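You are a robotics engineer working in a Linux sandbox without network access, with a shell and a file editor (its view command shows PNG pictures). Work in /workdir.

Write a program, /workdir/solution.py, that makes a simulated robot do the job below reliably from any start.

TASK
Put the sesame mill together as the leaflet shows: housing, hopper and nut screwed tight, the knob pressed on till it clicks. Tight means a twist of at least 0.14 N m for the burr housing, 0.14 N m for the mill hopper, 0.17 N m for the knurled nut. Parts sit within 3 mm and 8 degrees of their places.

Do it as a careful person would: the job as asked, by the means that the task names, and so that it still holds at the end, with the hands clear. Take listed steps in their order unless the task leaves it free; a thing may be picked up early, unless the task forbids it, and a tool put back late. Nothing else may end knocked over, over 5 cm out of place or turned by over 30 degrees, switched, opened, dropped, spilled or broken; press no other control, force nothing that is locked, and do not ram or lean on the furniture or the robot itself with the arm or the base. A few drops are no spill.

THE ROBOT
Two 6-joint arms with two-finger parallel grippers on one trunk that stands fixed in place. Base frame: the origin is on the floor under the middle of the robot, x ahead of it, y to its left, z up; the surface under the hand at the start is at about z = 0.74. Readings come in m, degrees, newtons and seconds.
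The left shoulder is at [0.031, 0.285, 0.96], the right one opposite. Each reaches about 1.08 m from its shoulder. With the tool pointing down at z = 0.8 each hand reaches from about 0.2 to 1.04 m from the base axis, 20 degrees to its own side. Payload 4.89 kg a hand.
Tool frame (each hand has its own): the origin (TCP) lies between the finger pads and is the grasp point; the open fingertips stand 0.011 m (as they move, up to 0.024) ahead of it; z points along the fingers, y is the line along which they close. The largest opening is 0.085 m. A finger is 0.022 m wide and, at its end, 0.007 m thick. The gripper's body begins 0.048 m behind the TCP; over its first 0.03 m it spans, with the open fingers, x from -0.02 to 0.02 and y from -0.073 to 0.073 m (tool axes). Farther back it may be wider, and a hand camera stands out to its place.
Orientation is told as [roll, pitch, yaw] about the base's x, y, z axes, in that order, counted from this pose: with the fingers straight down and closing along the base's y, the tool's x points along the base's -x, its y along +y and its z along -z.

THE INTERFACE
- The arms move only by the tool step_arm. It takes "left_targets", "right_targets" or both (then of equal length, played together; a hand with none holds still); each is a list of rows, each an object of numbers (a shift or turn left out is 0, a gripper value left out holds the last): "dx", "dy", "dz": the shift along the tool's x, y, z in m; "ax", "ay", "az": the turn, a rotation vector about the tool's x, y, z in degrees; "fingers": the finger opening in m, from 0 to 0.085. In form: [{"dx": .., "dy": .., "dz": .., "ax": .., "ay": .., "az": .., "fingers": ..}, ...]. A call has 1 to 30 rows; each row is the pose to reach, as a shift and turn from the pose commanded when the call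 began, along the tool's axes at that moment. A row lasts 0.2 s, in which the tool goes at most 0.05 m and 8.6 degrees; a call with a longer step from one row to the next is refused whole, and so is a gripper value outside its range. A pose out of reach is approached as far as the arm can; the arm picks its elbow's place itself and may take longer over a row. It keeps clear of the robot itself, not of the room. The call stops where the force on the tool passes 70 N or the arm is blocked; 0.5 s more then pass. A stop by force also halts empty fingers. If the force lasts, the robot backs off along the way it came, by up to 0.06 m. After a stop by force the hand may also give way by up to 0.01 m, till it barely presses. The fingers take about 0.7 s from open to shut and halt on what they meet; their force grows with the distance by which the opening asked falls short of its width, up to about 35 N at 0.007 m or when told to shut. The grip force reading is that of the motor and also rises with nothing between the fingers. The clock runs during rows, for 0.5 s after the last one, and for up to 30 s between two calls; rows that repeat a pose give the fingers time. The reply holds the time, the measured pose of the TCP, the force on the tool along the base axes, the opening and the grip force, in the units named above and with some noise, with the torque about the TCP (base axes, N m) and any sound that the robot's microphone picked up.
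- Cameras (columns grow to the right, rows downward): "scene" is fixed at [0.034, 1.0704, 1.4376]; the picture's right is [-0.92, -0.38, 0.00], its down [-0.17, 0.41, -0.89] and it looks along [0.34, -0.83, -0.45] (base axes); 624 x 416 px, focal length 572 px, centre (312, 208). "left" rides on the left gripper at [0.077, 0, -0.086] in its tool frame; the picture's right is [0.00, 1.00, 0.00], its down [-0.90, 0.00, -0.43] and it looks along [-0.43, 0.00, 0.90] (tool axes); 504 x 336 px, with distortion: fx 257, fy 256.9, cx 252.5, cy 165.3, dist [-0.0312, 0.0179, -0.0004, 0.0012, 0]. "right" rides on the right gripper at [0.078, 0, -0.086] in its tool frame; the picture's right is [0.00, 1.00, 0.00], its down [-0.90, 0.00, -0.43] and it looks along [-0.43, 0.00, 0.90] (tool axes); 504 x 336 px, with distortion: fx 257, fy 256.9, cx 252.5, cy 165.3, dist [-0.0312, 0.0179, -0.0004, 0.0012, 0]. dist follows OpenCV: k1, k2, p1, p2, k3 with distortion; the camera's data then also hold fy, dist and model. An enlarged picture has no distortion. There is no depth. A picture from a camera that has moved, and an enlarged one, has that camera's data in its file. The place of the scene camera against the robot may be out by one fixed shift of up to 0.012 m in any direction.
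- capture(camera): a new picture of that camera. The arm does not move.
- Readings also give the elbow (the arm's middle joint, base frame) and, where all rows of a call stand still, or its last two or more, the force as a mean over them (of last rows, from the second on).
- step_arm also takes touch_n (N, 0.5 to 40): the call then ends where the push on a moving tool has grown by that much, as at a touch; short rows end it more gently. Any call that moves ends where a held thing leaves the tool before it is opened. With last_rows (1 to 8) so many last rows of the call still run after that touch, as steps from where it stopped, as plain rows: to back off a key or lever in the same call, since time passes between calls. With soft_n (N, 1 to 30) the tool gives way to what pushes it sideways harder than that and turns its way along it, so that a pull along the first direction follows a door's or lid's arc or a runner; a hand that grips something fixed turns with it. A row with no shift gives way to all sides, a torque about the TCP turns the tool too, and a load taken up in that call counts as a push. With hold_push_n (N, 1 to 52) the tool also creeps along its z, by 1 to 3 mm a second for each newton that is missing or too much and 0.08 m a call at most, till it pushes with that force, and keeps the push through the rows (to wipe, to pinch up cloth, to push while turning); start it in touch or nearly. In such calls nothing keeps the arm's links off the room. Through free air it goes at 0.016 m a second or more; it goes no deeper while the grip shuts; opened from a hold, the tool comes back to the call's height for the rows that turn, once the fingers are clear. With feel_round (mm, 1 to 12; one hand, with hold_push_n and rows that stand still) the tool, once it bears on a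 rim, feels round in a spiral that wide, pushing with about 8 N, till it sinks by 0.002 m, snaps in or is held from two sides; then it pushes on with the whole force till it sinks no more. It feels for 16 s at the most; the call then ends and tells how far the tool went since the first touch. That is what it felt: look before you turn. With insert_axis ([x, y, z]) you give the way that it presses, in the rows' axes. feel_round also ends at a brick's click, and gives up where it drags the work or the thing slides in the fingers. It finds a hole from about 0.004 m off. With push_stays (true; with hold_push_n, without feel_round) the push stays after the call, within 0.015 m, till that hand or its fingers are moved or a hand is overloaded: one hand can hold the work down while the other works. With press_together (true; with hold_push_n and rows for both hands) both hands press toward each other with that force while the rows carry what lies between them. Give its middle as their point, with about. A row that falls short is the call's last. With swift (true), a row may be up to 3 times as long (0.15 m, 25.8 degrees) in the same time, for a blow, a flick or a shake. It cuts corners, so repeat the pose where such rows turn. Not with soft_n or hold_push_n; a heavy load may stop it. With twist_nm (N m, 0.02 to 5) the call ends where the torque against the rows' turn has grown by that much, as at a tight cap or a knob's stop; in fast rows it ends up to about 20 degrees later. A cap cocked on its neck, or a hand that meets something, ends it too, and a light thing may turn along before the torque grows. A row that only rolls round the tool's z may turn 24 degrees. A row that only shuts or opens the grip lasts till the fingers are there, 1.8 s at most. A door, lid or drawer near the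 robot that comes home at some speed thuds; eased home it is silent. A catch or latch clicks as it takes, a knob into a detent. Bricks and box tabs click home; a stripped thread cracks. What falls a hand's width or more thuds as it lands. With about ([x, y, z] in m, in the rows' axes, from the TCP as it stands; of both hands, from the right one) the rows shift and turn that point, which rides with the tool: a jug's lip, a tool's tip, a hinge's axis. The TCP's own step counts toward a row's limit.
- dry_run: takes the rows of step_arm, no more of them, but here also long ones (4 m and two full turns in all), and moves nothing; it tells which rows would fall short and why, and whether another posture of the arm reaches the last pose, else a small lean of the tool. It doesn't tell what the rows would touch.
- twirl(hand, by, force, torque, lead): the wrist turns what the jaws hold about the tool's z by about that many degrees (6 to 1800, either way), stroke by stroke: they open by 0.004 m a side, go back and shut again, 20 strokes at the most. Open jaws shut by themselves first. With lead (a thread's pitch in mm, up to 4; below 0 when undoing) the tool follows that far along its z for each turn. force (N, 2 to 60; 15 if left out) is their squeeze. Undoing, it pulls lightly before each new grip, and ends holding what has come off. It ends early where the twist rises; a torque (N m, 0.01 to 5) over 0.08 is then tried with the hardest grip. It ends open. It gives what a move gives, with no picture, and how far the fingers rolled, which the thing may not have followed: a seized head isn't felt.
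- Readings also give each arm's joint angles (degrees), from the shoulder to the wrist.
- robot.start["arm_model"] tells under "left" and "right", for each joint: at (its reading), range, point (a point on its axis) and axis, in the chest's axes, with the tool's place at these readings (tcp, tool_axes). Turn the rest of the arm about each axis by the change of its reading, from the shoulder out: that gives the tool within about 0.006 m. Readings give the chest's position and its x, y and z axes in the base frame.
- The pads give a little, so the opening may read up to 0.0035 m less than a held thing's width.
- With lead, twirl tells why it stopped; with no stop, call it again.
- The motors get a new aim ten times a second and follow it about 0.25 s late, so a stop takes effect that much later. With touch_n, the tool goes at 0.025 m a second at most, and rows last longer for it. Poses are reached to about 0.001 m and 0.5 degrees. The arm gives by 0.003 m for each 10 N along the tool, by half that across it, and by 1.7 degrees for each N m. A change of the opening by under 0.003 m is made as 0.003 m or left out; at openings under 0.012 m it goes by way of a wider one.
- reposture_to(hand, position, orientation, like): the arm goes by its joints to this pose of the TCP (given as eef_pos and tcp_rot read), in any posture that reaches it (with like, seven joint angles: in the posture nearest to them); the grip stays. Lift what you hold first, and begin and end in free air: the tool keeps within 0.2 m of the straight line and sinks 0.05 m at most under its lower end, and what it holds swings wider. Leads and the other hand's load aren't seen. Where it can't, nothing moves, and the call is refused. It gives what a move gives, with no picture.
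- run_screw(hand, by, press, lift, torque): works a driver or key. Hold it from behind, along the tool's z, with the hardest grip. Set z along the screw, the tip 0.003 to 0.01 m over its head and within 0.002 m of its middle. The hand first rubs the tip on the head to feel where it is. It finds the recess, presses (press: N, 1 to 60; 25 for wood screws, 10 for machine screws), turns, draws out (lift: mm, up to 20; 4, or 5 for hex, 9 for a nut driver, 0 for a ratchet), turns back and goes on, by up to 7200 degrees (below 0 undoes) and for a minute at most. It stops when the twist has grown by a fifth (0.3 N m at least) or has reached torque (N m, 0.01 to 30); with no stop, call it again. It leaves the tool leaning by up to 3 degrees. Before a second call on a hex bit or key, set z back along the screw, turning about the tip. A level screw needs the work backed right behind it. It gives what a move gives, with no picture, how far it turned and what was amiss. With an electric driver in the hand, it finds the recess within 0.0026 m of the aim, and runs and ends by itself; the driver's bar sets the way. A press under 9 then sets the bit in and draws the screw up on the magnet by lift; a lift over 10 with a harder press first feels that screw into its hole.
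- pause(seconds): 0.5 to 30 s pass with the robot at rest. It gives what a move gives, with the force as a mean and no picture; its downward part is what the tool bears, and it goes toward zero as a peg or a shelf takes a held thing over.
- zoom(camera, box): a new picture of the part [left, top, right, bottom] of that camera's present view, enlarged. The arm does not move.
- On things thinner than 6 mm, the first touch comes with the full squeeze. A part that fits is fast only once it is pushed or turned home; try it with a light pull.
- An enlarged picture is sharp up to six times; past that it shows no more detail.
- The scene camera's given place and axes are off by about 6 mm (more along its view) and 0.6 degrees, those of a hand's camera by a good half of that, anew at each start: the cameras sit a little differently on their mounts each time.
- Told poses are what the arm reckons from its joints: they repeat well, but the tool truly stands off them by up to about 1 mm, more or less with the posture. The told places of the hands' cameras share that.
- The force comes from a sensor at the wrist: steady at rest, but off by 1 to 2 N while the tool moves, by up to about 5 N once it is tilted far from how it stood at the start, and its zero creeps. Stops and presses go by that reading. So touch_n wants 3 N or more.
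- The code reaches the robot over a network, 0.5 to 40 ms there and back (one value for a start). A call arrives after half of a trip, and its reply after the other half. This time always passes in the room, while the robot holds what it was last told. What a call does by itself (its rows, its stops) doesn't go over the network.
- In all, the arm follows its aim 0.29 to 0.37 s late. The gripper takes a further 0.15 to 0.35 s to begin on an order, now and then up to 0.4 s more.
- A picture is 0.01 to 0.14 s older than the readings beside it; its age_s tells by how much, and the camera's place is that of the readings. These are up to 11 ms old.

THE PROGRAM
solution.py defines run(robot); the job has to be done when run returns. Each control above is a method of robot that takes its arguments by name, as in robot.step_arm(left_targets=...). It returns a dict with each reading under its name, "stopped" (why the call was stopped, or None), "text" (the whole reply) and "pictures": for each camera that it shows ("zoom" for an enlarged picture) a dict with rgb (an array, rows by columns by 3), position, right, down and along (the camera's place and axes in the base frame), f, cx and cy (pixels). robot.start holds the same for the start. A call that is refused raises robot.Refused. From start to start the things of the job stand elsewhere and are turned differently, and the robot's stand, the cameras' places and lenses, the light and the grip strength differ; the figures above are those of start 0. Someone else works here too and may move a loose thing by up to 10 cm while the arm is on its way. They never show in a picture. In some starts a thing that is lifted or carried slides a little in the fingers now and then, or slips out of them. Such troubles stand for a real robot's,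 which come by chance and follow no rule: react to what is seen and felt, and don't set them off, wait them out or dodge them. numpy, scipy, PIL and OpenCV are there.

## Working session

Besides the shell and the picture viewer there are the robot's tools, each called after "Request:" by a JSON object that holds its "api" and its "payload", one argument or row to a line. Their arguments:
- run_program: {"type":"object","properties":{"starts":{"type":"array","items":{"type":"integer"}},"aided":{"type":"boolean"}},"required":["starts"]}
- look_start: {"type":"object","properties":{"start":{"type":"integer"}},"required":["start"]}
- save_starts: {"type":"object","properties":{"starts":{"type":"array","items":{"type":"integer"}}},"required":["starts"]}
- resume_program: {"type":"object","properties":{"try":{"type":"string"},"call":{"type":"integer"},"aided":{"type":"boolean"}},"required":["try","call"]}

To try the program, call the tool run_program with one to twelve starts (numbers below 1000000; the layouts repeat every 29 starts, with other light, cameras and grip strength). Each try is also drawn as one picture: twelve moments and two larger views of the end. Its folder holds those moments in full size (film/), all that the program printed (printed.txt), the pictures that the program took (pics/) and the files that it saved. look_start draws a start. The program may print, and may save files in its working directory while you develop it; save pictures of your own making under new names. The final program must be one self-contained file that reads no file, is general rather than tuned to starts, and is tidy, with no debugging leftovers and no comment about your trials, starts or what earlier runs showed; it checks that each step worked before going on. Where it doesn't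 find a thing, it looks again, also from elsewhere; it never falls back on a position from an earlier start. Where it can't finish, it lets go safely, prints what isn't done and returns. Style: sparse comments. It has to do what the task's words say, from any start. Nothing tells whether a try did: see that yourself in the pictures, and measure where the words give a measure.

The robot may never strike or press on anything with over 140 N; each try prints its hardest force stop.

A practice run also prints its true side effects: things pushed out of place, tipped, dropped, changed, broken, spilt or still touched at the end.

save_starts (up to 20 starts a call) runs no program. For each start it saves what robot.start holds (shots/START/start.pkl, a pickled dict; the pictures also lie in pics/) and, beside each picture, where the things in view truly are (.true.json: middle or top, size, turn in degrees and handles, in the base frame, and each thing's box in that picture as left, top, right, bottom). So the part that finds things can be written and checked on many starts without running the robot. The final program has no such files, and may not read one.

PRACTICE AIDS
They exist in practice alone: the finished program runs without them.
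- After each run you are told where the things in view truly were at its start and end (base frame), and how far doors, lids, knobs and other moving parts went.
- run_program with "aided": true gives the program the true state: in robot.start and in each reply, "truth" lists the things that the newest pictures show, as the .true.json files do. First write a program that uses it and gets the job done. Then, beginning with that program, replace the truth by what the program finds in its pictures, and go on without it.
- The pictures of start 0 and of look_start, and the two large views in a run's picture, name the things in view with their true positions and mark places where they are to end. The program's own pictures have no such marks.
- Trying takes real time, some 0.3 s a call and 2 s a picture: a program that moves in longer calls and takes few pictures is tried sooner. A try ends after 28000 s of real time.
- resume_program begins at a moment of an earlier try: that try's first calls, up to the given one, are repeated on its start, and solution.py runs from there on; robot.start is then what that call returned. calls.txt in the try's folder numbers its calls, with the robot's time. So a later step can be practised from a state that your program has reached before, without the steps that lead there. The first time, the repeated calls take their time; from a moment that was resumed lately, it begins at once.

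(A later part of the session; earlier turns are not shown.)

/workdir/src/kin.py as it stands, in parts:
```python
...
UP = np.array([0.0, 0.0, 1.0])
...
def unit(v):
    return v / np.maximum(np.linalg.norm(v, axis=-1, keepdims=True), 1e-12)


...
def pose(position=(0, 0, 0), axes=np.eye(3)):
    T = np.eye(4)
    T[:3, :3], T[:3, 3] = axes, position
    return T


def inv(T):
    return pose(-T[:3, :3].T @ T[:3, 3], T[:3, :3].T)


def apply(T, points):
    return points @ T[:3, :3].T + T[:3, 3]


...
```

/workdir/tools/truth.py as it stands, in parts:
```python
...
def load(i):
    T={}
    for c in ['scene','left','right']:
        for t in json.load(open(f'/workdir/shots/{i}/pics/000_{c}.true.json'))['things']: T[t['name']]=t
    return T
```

```bash
cd /workdir; cat runs/007*/printed.txt
```

```text
cal [ 0.1 -0.2  0.4] [-0.2   0.13  0.  ] [ 0.  -0.1  0.3] [-0.    0.13  0.  ]
cal [-0.4  0.   0.5] [ 0.3  -0.07 -0.17] [-0.3  0.   0.2] [ 0.25  0.03 -0.09]
cal [-0.7  0.5  0.2] [ 0.1  -0.17  0.  ] [-0.5  0.5  0.1] [ 0.   -0.17 -0.1 ]
cal [-0.1  0.   0.2] [-0.1  -0.27 -0.  ] [-0.3 -0.1  0.3] [-0.1  -0.27  0.1 ]
cal [ 0.  -0.1  0.6] [-0.1  -0.27  0.1 ] [-0.3  0.   0.4] [-0.   -0.27  0.1 ]
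cal [-0.3 -0.5 -0.5] [0.1  0.13 0.1 ] [-0.3 -0.6 -0.4] [0.1  0.03 0.1 ]
cup [-0.4  0.6  0.4] [ 0.    0.03 -0.  ] [-0.4  0.5  0.3] [-0.14 -0.07  0.08]
burr housing [-0.3 -0.6  0.6] [ 0.2   0.03 -0.  ] [-0.2 -0.6  0.6] [ 0.1   0.03 -0.  ]
burr housing [-0.2 -0.3  0.5] [ 0.02 -0.17  0.1 ] [-0.1 -0.4  0.3] [0.02 0.03 0.1 ]
skip burr housing
cone burr [-0.1  0.3  0.2] [-0.    0.03  0.1 ] [-0.  -0.1  0. ] [-0.    0.03  0.1 ]
cone burr [ 0.4 -0.   0.2] [-0.17 -0.17  0.2 ] [ 0.5 -0.1  0.1] [-0.07  0.03  0.2 ]
cone burr [0.4 0.3 0.5] [ 0.08  0.03 -0.16] [0.5 0.3 0.5] [ 0.18  0.13 -0.16]
ring burr [ 0.  -0.8  0.5] [-0.    0.23  0.1 ] [-0.2 -0.6  0.3] [-0.    0.03  0.2 ]
ring burr [ 0.  -0.1  0.3] [ 0.12 -0.27  0.1 ] [ 0.3 -0.2  0.3] [ 0.02 -0.07  0.1 ]
ring burr [-0.1  0.2  0.6] [-0.08 -0.07 -0.24] [0.  0.2 0.5] [ 0.04  0.03 -0.08]
spacer sleeve [-0.   0.5  0.4] [0.1  0.03 0.2 ] [0.1 0.4 0.6] [0.2  0.03 0.2 ]
spacer sleeve [-0.1  0.1  0.7] [-0.18 -0.07  0.1 ] [0.  0.  0.7] [-0.18  0.03  0.1 ]
spacer sleeve [0.3 0.4 1. ] [ 0.04  0.03 -0.08] [0.4 0.3 1. ] [ 0.14  0.03 -0.08]
mill shaft [ 0.4 -0.5 -0.1] [-0.1   0.03  0.  ] [ 0.2 -0.1 -0.1] [-0.    0.03 -0.  ]
mill shaft [-0.4  0.3  0.7] [ 0.2  -0.17  0.  ] [-0.1  0.2  0.6] [ 0.2  -0.07  0.  ]
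mill shaft [-0.7  0.4  0.4] [ 0.04 -0.07  0.32] [-0.4  0.3  0.4] [0.04 0.03 0.32]
cal [-0.5  0.2 -0.3] [ 0.2   0.33 -0.  ] [-0.6  0.2 -0.3] [-0.    0.23  0.  ]
cal [-0.4 -0.4  0.4] [-0.05  0.13  0.09] [-0.3 -0.3  0.2] [0.05 0.23 0.09]
cal [-0.5 -0.  -0.3] [ 0.1  -0.07  0.  ] [-0.4 -0.  -0.2] [ 0.1  -0.07 -0.1 ]
cal [-0.1  0.3 -0.5] [ 0.    0.03 -0.1 ] [-0.3  0.4 -0.3] [ 0.    0.03 -0.1 ]
cal [ 0.  -0.1 -0.1] [-0.2   0.13 -0.2 ] [-0.1 -0.1 -0.1] [-0.2   0.13 -0.1 ]
cal [-0.2  0.5 -1. ] [-0.1   0.13 -0.1 ] [-0.1  0.4 -0.9] [ 0.   -0.07 -0.1 ]
cup [ 0.   0.1 -0.3] [-0.03  0.03 -0.15] [-0.1  0.  -0.3] [-0.16  0.03 -0.08]
mill crank [ 0.  -0.1  0. ] [ 0.    0.03 -0.  ] [-0.1  0.   0. ] [ 0.    0.03 -0.  ]
mill crank [-0.1 -0.4  0.2] [ 0.2   0.03 -0.  ] [ 0.4 -0.1  0.2] [ 0.18  0.13 -0.1 ]
mill crank [-0.2  0.2  0.2] [-0.1   0.03  0.  ] [-0.1  0.2  0.3] [-0.2   0.03  0.  ]
knurled nut [-0.1  0.1  0. ] [ 0.1   0.33 -0.3 ] [-0.2  0.  -0.2] [ 0.1   0.13 -0.2 ]
knurled nut [0.  0.4 0.1] [ 0.17  0.13 -0.2 ] [0.2 0.3 0.2] [ 0.17  0.23 -0.2 ]
skip knurled nut
crank knob [ 0.1  0.5 -0.5] [ 0.    0.13 -0.1 ] [ 0.   0.2 -0.5] [ 0.    0.03 -0.  ]
crank knob [-0.4  0.2  0.2] [-0.   -0.17  0.  ] [-0.1  0.2  0.2] [-0.   -0.07  0.  ]
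crank knob [ 0.  -0.1  0.3] [0.06 0.03 0.08] [ 0.  -0.1  0.3] [-0.04  0.13  0.08]
hopper lid [-0.1  0.2  0. ] [-0.2  -0.27 -0.  ] [-0.1  0.1  0.1] [-0.1  -0.27  0.1 ]
hopper lid [-0.2  0.2 -0.1] [-0.   -0.17  0.  ] [-0.1  0.3 -0.1] [-0.   -0.07 -0.  ]
hopper lid [0.  0.4 0.1] [0.02 0.23 0.16] [0.1 0.3 0.2] [0.02 0.33 0.16]
mill hopper [-0.4  0.2  0.1] [-0.    0.03  0.1 ] [-0.4 -0.1  0. ] [-0.    0.03  0.1 ]
mill hopper [-0.4 -0.1  0.1] [-0.08 -0.27  0.1 ] [-0.2  0.3  0.2] [-0.08 -0.07  0.1 ]
mill hopper [0.1 0.3 0.8] [0.06 0.33 0.08] [0.2 0.3 0.7] [0.06 0.33 0.08]
STOP step_arm stopped in row 23 (right hand): the force on the tool changed by as much as was asked; the commanded pose now lies on the row's line, as far along as the tool got
0.085 0.0851 [ 0.45   -0.1     0.7507] [-0.7, 0.3, 0.9]
    [ 0.45   -0.1001  0.7507] [-0.5, 0.1, 0.6]
    [ 0.45   -0.1001  0.7507] [-0.1, 0.1, 0.6]
   up [-0.2  0.2 -0.2] [0. 0. 0.]
STOP step_arm stopped in row 17 (right hand): the force on the tool changed by as much as was asked; the commanded pose now lies on the row's line, as far along as the tool got
0.07 0.0703 [ 0.4502 -0.0999  0.7559] [0.0, 0.0, 2.3]
    [ 0.4502 -0.0999  0.7559] [0.2, 0.4, 1.5]
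    [ 0.4502 -0.0998  0.7559] [0.2, 0.4, 1.5]
   up [-0.1  0.1 -0.1] [0. 0. 0.]
STOP step_arm stopped in row 14 (right hand): the force on the tool changed by as much as was asked; the commanded pose now lies on the row's line, as far along as the tool got
0.058 0.0585 [ 0.4499 -0.1005  0.7593] [-0.1, -0.2, 1.6]
    [ 0.4499 -0.1005  0.7593] [0.0, 0.0, 1.0]
    [ 0.4499 -0.1005  0.7593] [0.2, 0.0, 0.8]
   up [ 0.  -0.1 -0.2] [0. 0. 0.]
STOP step_arm stopped in row 11 (right hand): the force on the tool changed by as much as was asked; the commanded pose now lies on the row's line, as far along as the tool got
0.04 0.0403 [ 0.4499 -0.0999  0.7623] [0.5, 0.3, 0.7]
    [ 0.4498 -0.0999  0.7623] [0.4, 0.0, 0.6]
    [ 0.4498 -0.0999  0.7623] [0.6, 0.2, 0.2]
   up [-0.1 -0.1 -0.4] [-0.1  0.  -0. ]
STOP step_arm stopped in row 9 (right hand): the force on the tool changed by as much as was asked; the commanded pose now lies on the row's line, as far along as the tool got
0.024 0.0244 [ 0.4505 -0.1003  0.7637] [0.4, 0.3, 0.8]
    [ 0.4505 -0.1003  0.7637] [0.1, 0.3, 0.9]
    [ 0.4505 -0.1003  0.7637] [0.0, 0.5, 0.7]
   up [ 0.1 -0.1  0.3] [0. 0. 0.]
STOP step_arm stopped in row 8 (right hand): the force on the tool changed by as much as was asked; the commanded pose now lies on the row's line, as far along as the tool got
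0.012 0.0126 [ 0.4502 -0.0996  0.7644] [0.1, -0.2, 1.1]
    [ 0.4502 -0.0996  0.7644] [0.4, 0.1, 0.9]
    [ 0.4502 -0.0996  0.7644] [0.1, 0.1, 0.8]
   up [-0.3 -0.1 -0.2] [0. 0. 0.]
STOP step_arm stopped in row 9 (right hand): the force on the tool changed by as much as was asked; the commanded pose now lies on the row's line, as far along as the tool got
0.0 0.0 [ 0.4499 -0.0996  0.7639] [0.1, 0.5, 1.4]
    [ 0.4499 -0.0996  0.7639] [-0.3, 0.5, 1.0]
    [ 0.4499 -0.0996  0.7639] [-0.2, 0.6, 1.1]
   up [-0.2  0.1 -0.1] [0. 0. 0.]
t: 261.1
left_eef_pos: [0.4501, 0.5002, 1.0502]
left_tcp_rot: [-0.2, 0.2, -0.1]
left_wrist_force: [-0.5, 0.6, 0.5]
left_mean force: [-0.41, 0.29, 0.48]
left_torque: [-0.09, -0.07, -0.01]
left_gripper_width: 0.0851
left_finger_force: 0.0
left_joint angles: [-31.3, -14.8, 0.0, 116.3, 101.3, 89.9, -31.5]
left_elbow: [-0.029, 0.3581, 1.371]
right_eef_pos: [0.4499, -0.0996, 0.7639]
right_tcp_rot: [0.1, -0.2, 0.2]
right_wrist_force: [-0.2, 0.6, 1.1]
right_mean force: [-0.21, 0.42, 0.88]
right_torque: [-0.07, -0.04, 0.02]
right_gripper_width: 0.0
right_finger_force: 26.8
right_joint angles: [24.0, 25.9, 0.0, 123.4, 149.5, 90.0, 23.8]
right_elbow: [0.2259, -0.3379, 1.342]
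right joints allow a turn about the tool's z of: [150.0, -200.0]
chest position: [0.0, 0.0001, 0.9599]
chest axes: [[1.0, 0.0, 0.0], [0.0, 1.0, 0.0], [0.0, 0.0, 1.0]]
```

```bash
cd /workdir; cat > /tmp/cal2.py <<'E'
exec(open('src/kin.py').read())
import pickle
from scipy.optimize import least_squares
from scipy.ndimage import map_coordinates
LOG=pickle.load(open('runs/007_start18/log.pkl','rb'))
a=np.linspace(0,2*np.pi,90,endpoint=False)
def pr(pos,C,c,P):
    q=(P-pos)@C
    return np.stack([c['cx']+c['f']*q[:,0]/q[:,2],c['cy']+c['f']*q[:,1]/q[:,2]],1)
def circ(x,r): return x+r*np.stack([np.cos(a),np.sin(a),0*a],1)
OUT=[]
for hand in('left','right'):
  L=[l for l in LOG if l[0]=='cal' and l[1]==hand]; obs=[]
  for tag,h,T,c in L:
    C=np.stack([c['right'],c['down'],c['along']],1)
    g=cv2.GaussianBlur(c['rgb'].astype(np.float32).mean(2),(0,0),1)
    uv=pr(c['position'],C,c,circ(np.array([0.623,-0.077,0.786]),0.021))
    ctr=uv.mean(0); t=np.roll(uv,-1,0)-np.roll(uv,1,0); n=np.stack([t[:,1],-t[:,0]],1); n/=np.linalg.norm(n,axis=1)[:,None]
    n*=np.sign(((uv-ctr)*n).sum(1))[:,None]
    best=None
    G=lambda p: map_coordinates(g,[p[...,1],p[...,0]],order=1,mode='nearest')
    for s in np.arange(0.96,1.04,0.01):
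        d=np.stack(np.meshgrid(np.arange(-35,36,1.5),np.arange(-35,36,1.5)),-1).reshape(-1,1,2)
        p=ctr+(uv-ctr)*s+d
        sc=np.clip(G(p+n*1.5)-G(p-n*1.5),-40,40).mean(1); k=sc.argmax()
        if best is None or sc[k]>best[0]: best=(sc[k],p[k])
    p=best[1]; o=np.arange(-4,4.1,0.25)
    q=p[:,None]+o[None,:,None]*n[:,None]
    gr=G(q+n[:,None]*.7)-G(q-n[:,None]*.7); k=gr.argmax(1)
    obs.append((c,C,T[:3,3],T[:3,:3],q[np.arange(len(a)),k]))
  C0=Rotation.from_matrix([R.T@C for c,C,p,R,uv in obs]).mean().as_matrix()
  print(Rotation.from_matrix(C0).as_euler('xyz',degrees=True))
  def cam(x,C,p):
    Ct=C@Rotation.from_rotvec(x[3:6]*1e-3).as_matrix(); Rt=C@C0.T
    return p+Rt@(np.array([0.0769,0,-0.0859])+x[:3]*1e-3),Ct
  def res(x,per=False):
    out=[]
    for c,C,p,R,uv in obs:
        pos,Ct=cam(x,C,p); f=c['f']
        d=np.c_[(uv[:,0]-c['cx'])/f,(uv[:,1]-c['cy'])/f,np.ones(len(uv))]@Ct.T
        P=pos+d*((x[8]*1e-3-pos[2])/d[:,2])[:,None]
        v=P[:,:2]*1e3-x[6:8]; rr=np.linalg.norm(v,axis=1)
        if per:
            s=np.linalg.lstsq(np.c_[v/rr[:,None],np.ones(len(v))],rr-20.98,rcond=None); print('   ',s[0].round(2),np.sqrt(s[1]/90).round(3))
        out.append(rr-20.98)
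    return np.concatenate(out)
  s=least_squares(res,np.r_[np.zeros(6),623,-77,786],loss='soft_l1',f_scale=0.2)
  np.set_printoptions(suppress=True)
  print(hand,s.x.round(2),np.sqrt(np.mean(s.fun**2))); res(s.x,True)
  for tag,h,T,c in LOG:
    if h==hand:
        pos,Ct=cam(s.x,np.stack([c['right'],c['down'],c['along']],1),T[:3,3]); OUT.append(dict(tag=tag,hand=h,rgb=c['rgb'],T=pose(pos,Ct),f=c['f'],cx=c['cx'],cy=c['cy']))
pickle.dump(OUT,open('/workdir/geo18.pkl','wb'))
print([(i,o['tag']) for i,o in enumerate(OUT)])
E
python3 /tmp/cal2.py; python3 - <<'E'
import pickle,numpy as np
from PIL import Image
O=[o for o in pickle.load(open('/workdir/geo18.pkl','rb')) if o['tag']!='cal']
W=Image.new('RGB',(504*4,336*4))
sel=[o for o in O if o['T'][2,2]>-0.89 and not (o['tag']=='cup' and o['hand']=='right')]
sel=[o for o in O if o['T'][2,2]>-0.6 and not (o['tag']=='cup' and o['hand']=='right')]+[o for o in O if o['tag'] in('burr housing','knurled nut','hopper lid','mill hopper','ring burr') and -0.6>o['T'][2,2]>-0.85]
W=Image.new('RGB',(504*4,336*((len(sel)+3)//4)))
for i,o in enumerate(sel): W.paste(Image.fromarray(o['rgb']).rotate(180),((i%4)*504,(i//4)*336))
W.save('/tmp/m.png')
E
```

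```text
[-2.55105059e+01 -1.87248324e-02  8.99647411e+01]
left [  0.73  -2.48  -4.78   5.12   1.78  -1.89 622.81 -77.45 785.99] 0.07676803280456278
    [0.06 0.05 0.01] [0.025]
    [ 0.   -0.   -0.06] [0.034]
    [-0.07  0.01 -0.02] [0.033]
    [ 0.03 -0.   -0.05] [0.032]
    [-0.07  0.07 -0.  ] [0.026]
    [ 0.06 -0.15  0.01] [0.025]
[-25.49008316  -0.01435721  89.96409792]
right [  0.18  -0.86  -1.22   2.33  -1.1   -3.11 622.94 -77.58 785.75] 0.11033350044119286
    [-0.17  0.08 -0.02] [0.027]
    [ 0.    0.01 -0.06] [0.037]
    [ 0.01 -0.1  -0.02] [0.026]
    [ 0.04  0.   -0.06] [0.038]
    [ 0.05  0.08 -0.09] [0.152]
    [ 0.06 -0.   -0.03] [0.025]
[(0, 'cal'), (1, 'cal'), (2, 'cal'), (3, 'cal'), (4, 'cal'), (5, 'cal'), (6, 'cup'), (7, 'burr housing'), (8, 'burr housing'), (9, 'cone burr'), (10, 'cone burr'), (11, 'cone burr'), (12, 'ring burr'), (13, 'ring burr'), (14, 'ring burr'), (15, 'spacer sleeve'), (16, 'spacer sleeve'), (17, 'spacer sleeve'), (18, 'mill shaft'), (19, 'mill shaft'), (20, 'mill shaft'), (21, 'cal'), (22, 'cal'), (23, 'cal'), (24, 'cal'), (25, 'cal'), (26, 'cal'), (27, 'cup'), (28, 'mill crank'), (29, 'mill crank'), (30, 'mill crank'), (31, 'knurled nut'), (32, 'knurled nut'), (33, 'crank knob'), (34, 'crank knob'), (35, 'crank knob'), (36, 'hopper lid'), (37, 'hopper lid'), (38, 'hopper lid'), (39, 'mill hopper'), (40, 'mill hopper'), (41, 'mill hopper')]
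```

View /tmp/m.png

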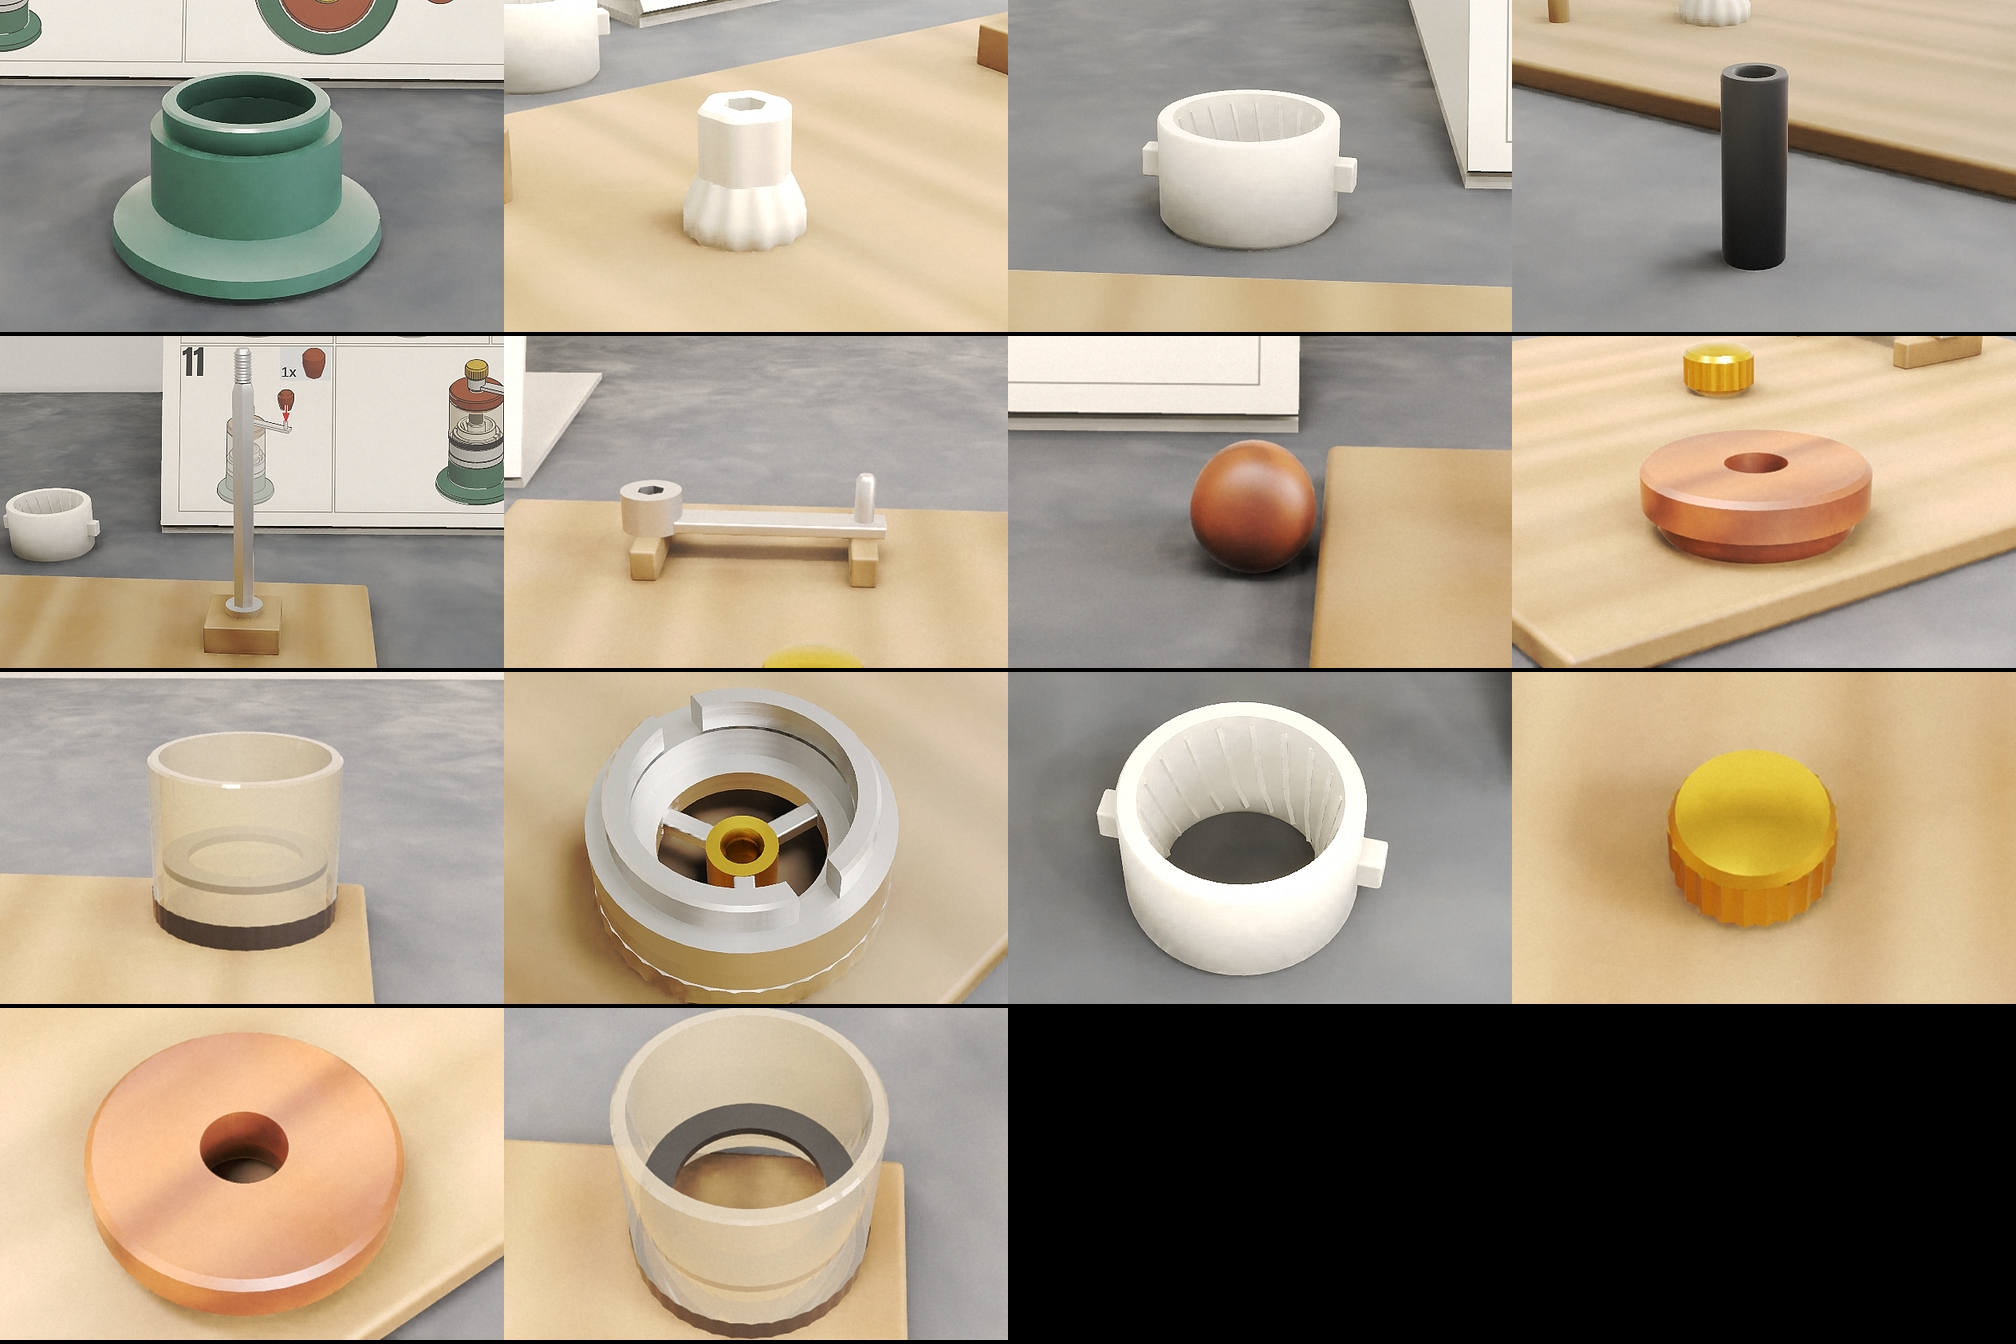

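```bash
cd /workdir; cat > /tmp/geo.py <<'E'
exec(open('src/kin.py').read())
import pickle
from scipy.ndimage import map_coordinates, maximum_filter
from scipy.optimize import minimize
from PIL import Image, ImageDraw
O=pickle.load(open('/workdir/geo18.pkl','rb'))
def pr(o,P):
    q=apply(inv(o['T']),P); return np.stack([o['cx']+o['f']*q[...,0]/q[...,2],o['cy']+o['f']*q[...,1]/q[...,2]],-1)
for o in O:
    g=cv2.GaussianBlur(o['rgb'].astype(np.float32),(0,0),0.8)
    o['gx']=cv2.Sobel(g,-1,1,0)/8; o['gy']=cv2.Sobel(g,-1,0,1)/8
a=np.linspace(0,2*np.pi,120,endpoint=False); cs=np.stack([np.cos(a),np.sin(a),0*a],1)
def score(o,c,r,z):
    P=np.r_[c,0]+np.asarray(r)[...,None,None]*cs+np.asarray(z)[...,None,None]*UP
    uv=pr(o,P*1e-3); t=unit(np.roll(uv,-1,-2)-np.roll(uv,1,-2))
    sh=uv.shape[:-1]; m=uv.reshape(-1,120,2).astype(np.float32)
    gx=cv2.remap(o['gx'],m,None,cv2.INTER_LINEAR).reshape(*sh,3); gy=cv2.remap(o['gy'],m,None,cv2.INTER_LINEAR).reshape(*sh,3)
    n=np.linalg.norm(gx*t[...,1:2]-gy*t[...,0:1],axis=-1); tt=np.linalg.norm(gx*t[...,0:1]+gy*t[...,1:2],axis=-1)
    return np.sqrt(np.maximum(n-tt,0)).mean(-1)
PARTS={'cup':([6,0,1,2,3],(622.8,-77.45),740,46,44,21),'burr housing':([7,8],(462,237),749,30,30,21),'cone burr':([9,10,11],(607,293),749,26,13,None),'ring burr':([12,13,14],(748,255),740,24,25,20.3),'spacer sleeve':([15,16,17],(501,447),740,45,9,7.3),'mill shaft':([18,19,20],(640,159),749,12,9,7),'knurled nut':([31,32],(571,-325),749,16,13,10.5),'hopper lid':([36,37,38],(498,-432),749,17,30,8),'mill hopper':([39,40,41],(680,-442),749,50,30,25.5)}
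C={}
if __name__=='__main__':
  for n,(ids,c,z0,H,R,r0) in PARTS.items():
    V=[O[i] for i in ids]; c=np.array(c,float)
    if r0:
        best=(-1,)
        rr,zz=np.meshgrid(np.arange(r0-1,r0+1.01,.1),z0+H+np.arange(-1,1.01,.25))
        for dx in np.arange(-1,1.01,.2):
            for dy in np.arange(-1,1.01,.2):
                s=sum(score(o,c+[dx,dy],rr,zz) for o in V).max()
                if s>best[0]: best=(s,c+[dx,dy])
        c=best[1]
    C[n]=c
    rs=np.arange(2,R,.1); zs=np.arange(-1,H+2,.2)
    S=np.array([np.mean([score(o,c,rs,z0+z+0*rs) for o in V],0) for z in zs])
    pk=np.argwhere((S==maximum_filter(S,(9,5))))
    pk=sorted(pk,key=lambda k:-S[tuple(k)])[:12]
    print(n,c.round(1),' '.join(f'({rs[k[1]]:.1f},{zs[k[0]]:.1f}):{S[tuple(k)]:.1f}' for k in pk))
  pickle.dump(C,open('/tmp/C.pkl','wb'))
E
python3 /tmp/geo.py
```

```text
cup [622.8 -77.4] (20.9,46.0):7.9 (25.2,45.2):4.2 (21.2,43.4):4.0 (24.4,46.0):3.7 (21.7,38.0):3.6 (21.3,41.8):3.6 (24.6,44.6):3.2 (42.0,8.0):3.0 (22.0,34.6):3.0 (25.2,38.4):2.7 (29.0,38.0):2.7 (24.3,47.6):2.5
burr housing [462.2 236.2] (4.2,12.4):7.6 (16.4,14.4):7.3 (7.0,12.4):6.9 (16.9,8.0):5.9 (4.3,7.8):5.6 (21.0,30.2):5.4 (4.2,16.6):5.3 (7.2,7.6):5.1 (15.9,21.6):5.1 (17.4,0.8):5.0 (4.1,19.6):4.8 (15.2,30.0):4.7
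cone burr [607. 293.] (4.0,26.4):4.6 (3.9,23.8):2.6 (4.4,-1.0):2.6 (4.4,0.8):2.5 (4.3,7.4):2.4 (4.2,10.4):2.4 (4.3,5.8):2.4 (4.3,4.2):2.3 (4.0,21.0):2.3 (4.1,15.2):2.3 (4.0,17.8):2.2 (3.1,24.8):2.2
ring burr [748.4 255. ] (20.3,24.2):5.6 (16.9,24.4):5.0 (20.8,19.6):3.0 (21.1,16.4):2.8 (22.1,5.4):2.7 (13.6,1.8):2.7 (21.5,11.2):2.7 (22.3,2.4):2.7 (21.4,13.2):2.7 (21.9,7.2):2.6 (18.8,-1.0):2.3 (12.7,17.6):2.3
spacer sleeve [500.8 446.8] (4.9,45.0):6.6 (7.1,45.0):5.2 (7.4,45.2):4.4 (5.0,42.2):3.9 (7.6,41.6):3.4 (7.2,41.8):3.3 (3.8,44.8):3.0 (5.8,-0.2):2.9 (8.8,1.4):2.9 (3.6,43.0):2.8 (7.6,28.8):2.7 (7.3,38.8):2.7
mill shaft [640.2 159. ] (7.0,13.8):5.0 (7.1,10.4):3.3 (7.1,6.6):3.3 (4.6,8.6):3.3 (7.3,-1.0):2.8 (4.6,5.2):2.6 (2.6,5.2):2.6 (3.0,5.6):2.6 (3.5,4.6):2.5 (7.2,3.6):2.5 (3.4,5.8):2.5 (4.5,12.4):2.5
knurled nut [ 570.4 -325.2] (11.0,14.8):4.0 (11.9,13.0):3.9 (12.4,3.8):3.7 (12.5,2.6):3.6 (11.7,15.8):3.4 (11.7,1.2):3.4 (11.6,2.2):3.4 (12.2,7.4):3.2 (11.2,11.0):3.1 (11.5,4.6):2.9 (11.3,8.4):2.9 (11.4,6.8):2.9
hopper lid [ 497.8 -432.4] (8.0,17.0):7.5 (29.0,15.4):3.6 (8.2,11.6):3.4 (8.4,7.4):3.4 (8.6,1.4):3.3 (8.3,9.8):3.3 (27.5,17.0):3.2 (8.7,-0.4):3.0 (7.9,7.0):2.6 (28.9,6.8):2.6 (7.7,11.8):2.5 (27.8,15.0):2.3
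mill hopper [ 679.6 -442. ] (25.7,50.2):4.6 (25.7,19.2):3.5 (18.2,16.4):3.1 (29.0,49.6):3.0 (17.9,19.2):3.0 (29.3,8.0):2.8 (28.7,-0.4):2.8 (28.0,-1.0):2.8 (28.2,50.2):2.7 (29.5,21.0):2.6 (29.8,18.6):2.5 (19.2,2.8):2.5
```

```bash
cd /workdir; cat > /tmp/geo2.py <<'E'
__name__='x'
exec(open('/tmp/geo.py').read())
C=pickle.load(open('/tmp/C.pkl','rb'))
def plane(o,origin,ex,ey,xr,yr,s,grid=5):
    X,Y=np.meshgrid(np.arange(xr[0],xr[1],1/s),np.arange(yr[1],yr[0],-1/s))
    P=origin+X[...,None]*ex+Y[...,None]*ey
    im=Image.fromarray(cv2.remap(o['rgb'],pr(o,P*1e-3).astype(np.float32),None,cv2.INTER_CUBIC)); d=ImageDraw.Draw(im)
    for x in range(int(xr[0]),int(xr[1])+1):
        for y in range(int(yr[0]),int(yr[1])+1):
            u,v=(x-xr[0])*s,(yr[1]-y)*s
            if x%grid==0 and y%grid==0: d.line([u-2,v,u+2,v],fill=(255,0,0)); d.line([u,v-2,u,v+2],fill=(255,0,0))
            elif x%grid==0 or y%grid==0: d.point([u,v],fill=(0,0,255))
            if x%grid==0 and y==int(yr[0])+1: d.text((u-4,v-12),str(x),fill=(255,0,255))
            if y%grid==0 and x==int(xr[0]): d.text((u+2,v-5),str(y),fill=(255,0,255))
    return im
def side(i,c,z0,xr,yr,s):
    o=O[i]; v=unit(np.r_[c,0]-o['T'][:3,3]*[1000,1000,0]); return plane(o,np.r_[c,z0],np.cross(v,UP),UP,xr,yr,s)
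def top(i,c,z,R,s): return plane(O[i],np.r_[c,z],np.array([1.,0,0]),np.array([0,1.,0]),(-R,R),(-R,R),s)
def pack(ims,W=2000,out='/tmp/m.png'):
    x=y=h=0; pos=[]
    for i in ims:
        if x+i.width>W: x=0;y+=h;h=0
        pos.append((x,y)); x+=i.width; h=max(h,i.height)
    M=Image.new('RGB',(W,y+h))
    for i,p in zip(ims,pos): M.paste(i,p)
    M.save(out)
E
cat > /tmp/g3.py <<'E'
exec(open('/tmp/geo2.py').read())
pack([side(6,C['cup'],740,(-46,10),(-5,52),9),side(11,C['cone burr'],749,(-15,15),(-5,32),14),side(14,C['ring burr'],740,(-27,27),(-5,32),10),side(20,C['mill shaft'],749,(-16,16),(-5,30),12),
side(20,C['mill shaft'],749,(-10,10),(85,112),18),side(38,C['hopper lid'],749,(-32,5),(-8,28),14),side(41,C['mill hopper'],749,(-32,5),(-8,55),8),side(29+1,(664,-311),759,(-45,45),(-12,25),9),
top(9,C['cone burr'],775,14,18),top(12,C['ring burr'],764,27,9),top(7,C['burr housing'],779,32,8),top(18,C['mill shaft'],749+94,9,26)])
E
python3 /tmp/g3.py
```

```text
(no output)
```

View /tmp/m.png

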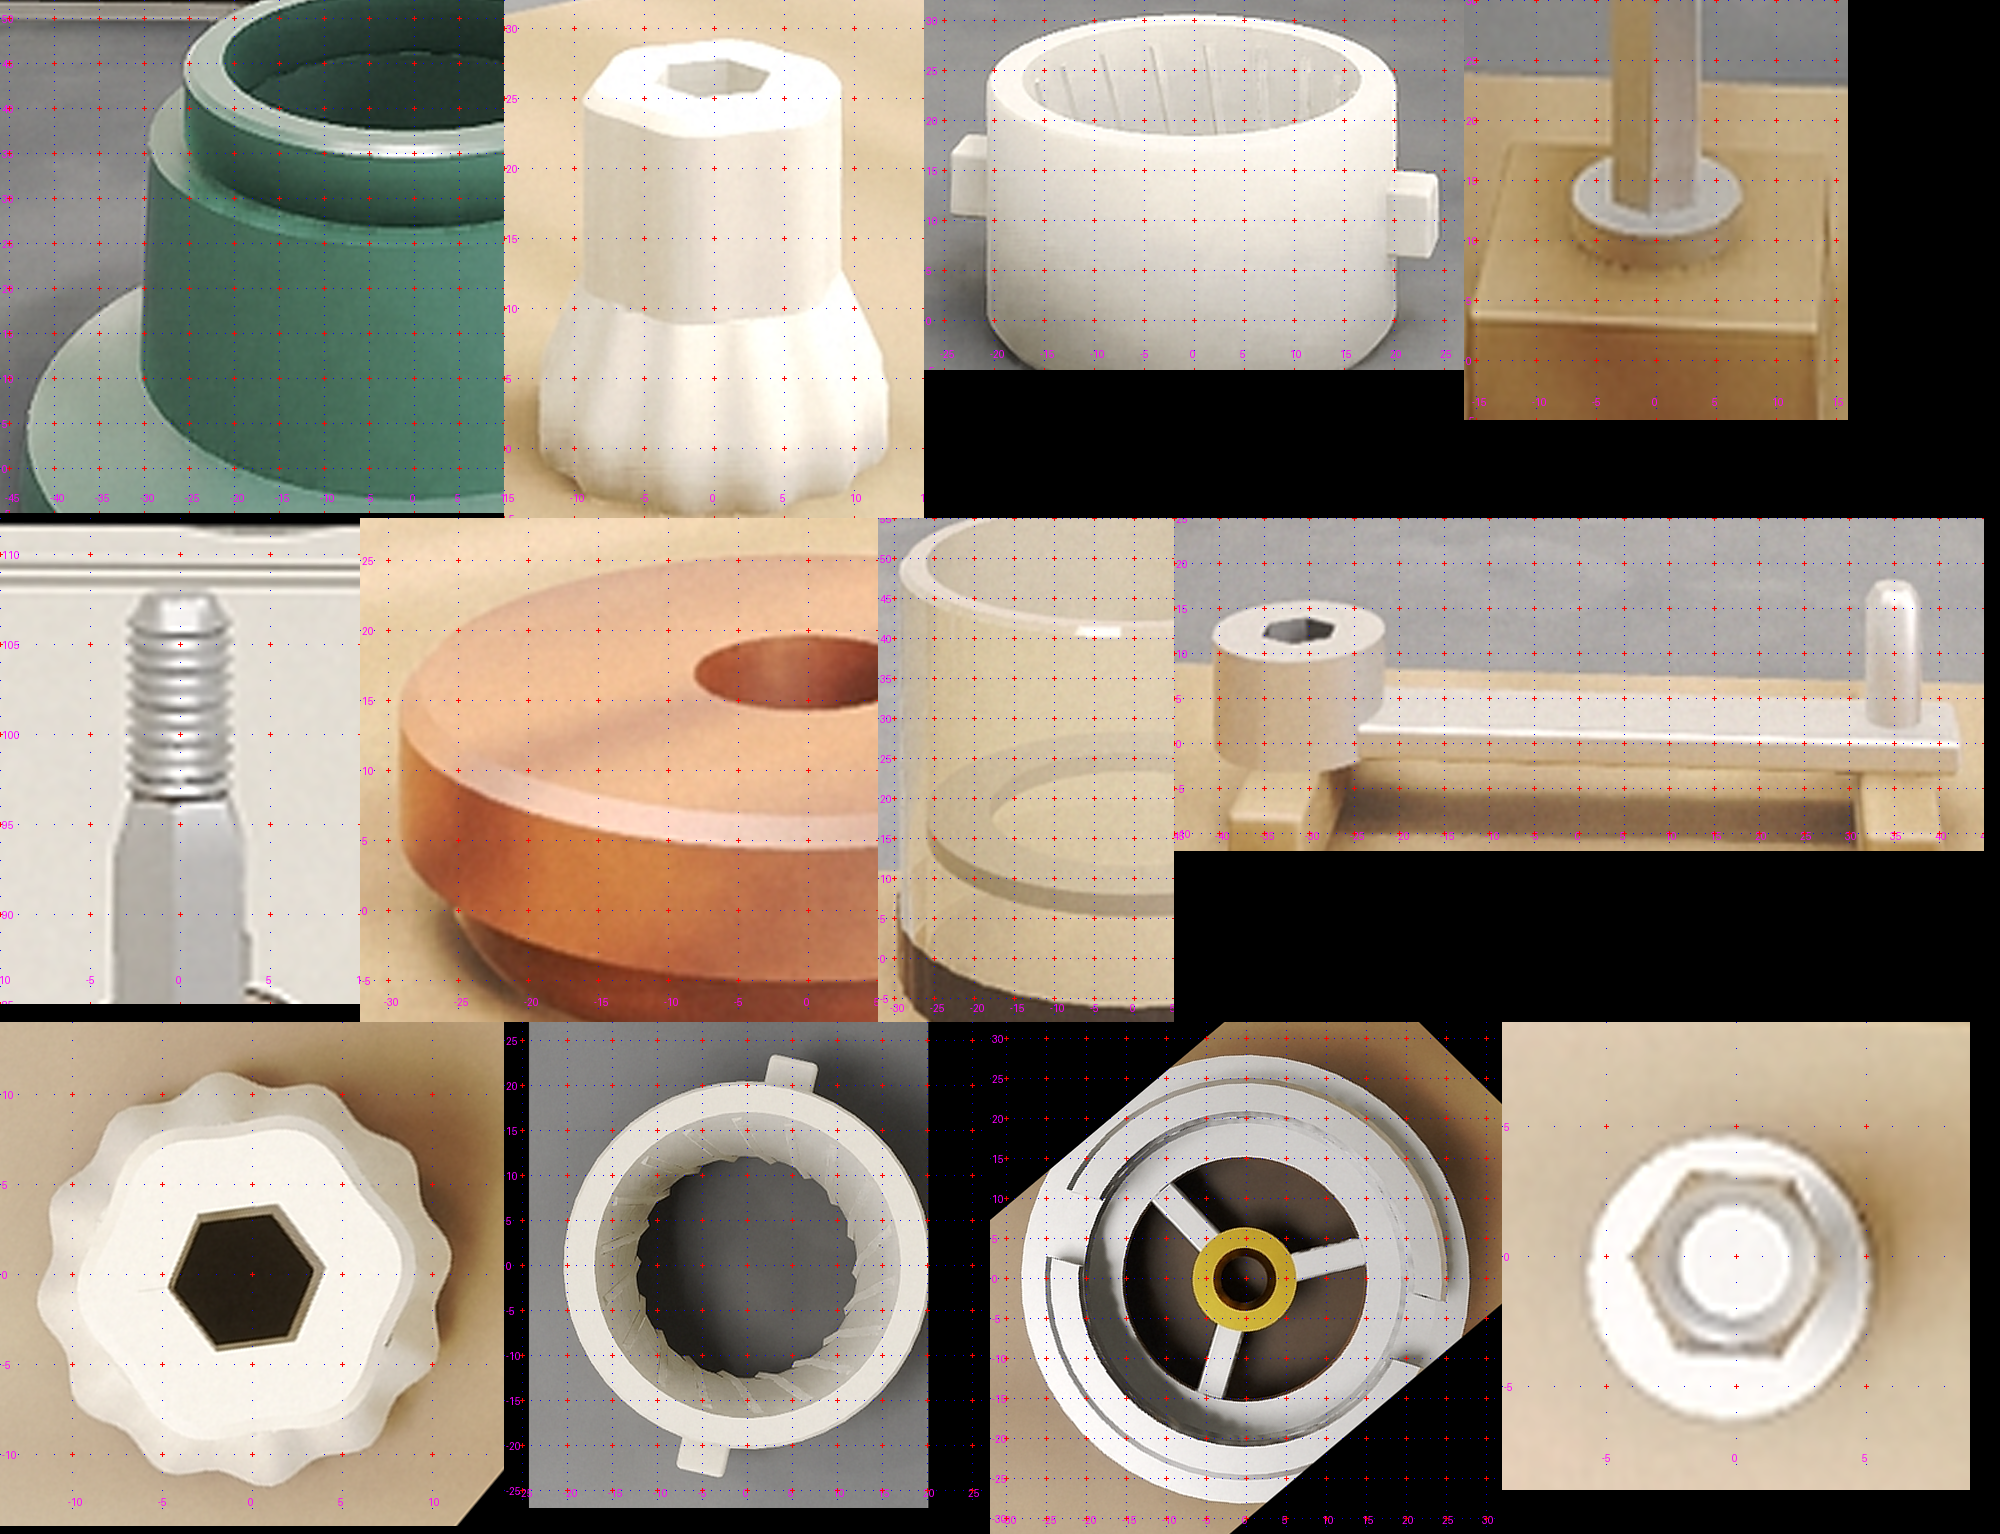

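```bash
cd /workdir; cat > /tmp/g3.py <<'E'
exec(open('/tmp/geo2.py').read())
def over(i,c,z0,circles,s=1.6):
    o=O[i]; im=Image.fromarray(o['rgb']).resize((int(504*s),int(332*s)),Image.BICUBIC); d=ImageDraw.Draw(im)
    for r,z in circles:
        for u,v in pr(o,(np.r_[c,z0+z]+r*cs)*1e-3): d.point([(u+.5)*s-.5,(v+.5)*s-.5],fill=(255,0,0))
    return im
pack([top(33,(676,-206),752,20,13),plane(O[28],np.array([664,-311,762.5]),np.array([0,-1.,0]),np.array([1.,0,0]),(-45,45),(-24,24),10),top(28,(666.2,-279.5),771.3,11,22),
over(8,C['burr housing'],749,[(29.3,0),(29.3,8),(28.8,22),(25.3,22),(25.3,29.2),(24.4,30),(21,30),(21,14.2),(16.5,14.2),(16.5,8),(7,12.2),(4.2,12.2)]),
over(38,C['hopper lid'],749,[(24,0),(25.2,1.2),(29,7),(29,15.4),(27.5,17)],1.2),over(32,C['knurled nut'],749,[(12,0),(12,13),(11,14.8)],1.1),
over(41,C['mill hopper'],749,[(29.3,0),(29.3,7),(29,49.4),(28.2,50),(25.7,50),(25.7,19.2),(25.7,16.4),(18,19.2)],1.3),
over(6,C['cup'],740,[(43,0),(43,6),(30.5,11),(29,38),(25.3,38),(25.3,45.2),(24.4,46)],1.3),over(11,C['cone burr'],749,[(12,0),(12,4),(9,12),(9,26)],1.3)])
E
python3 /tmp/g3.py
```

```text
(no output)
```

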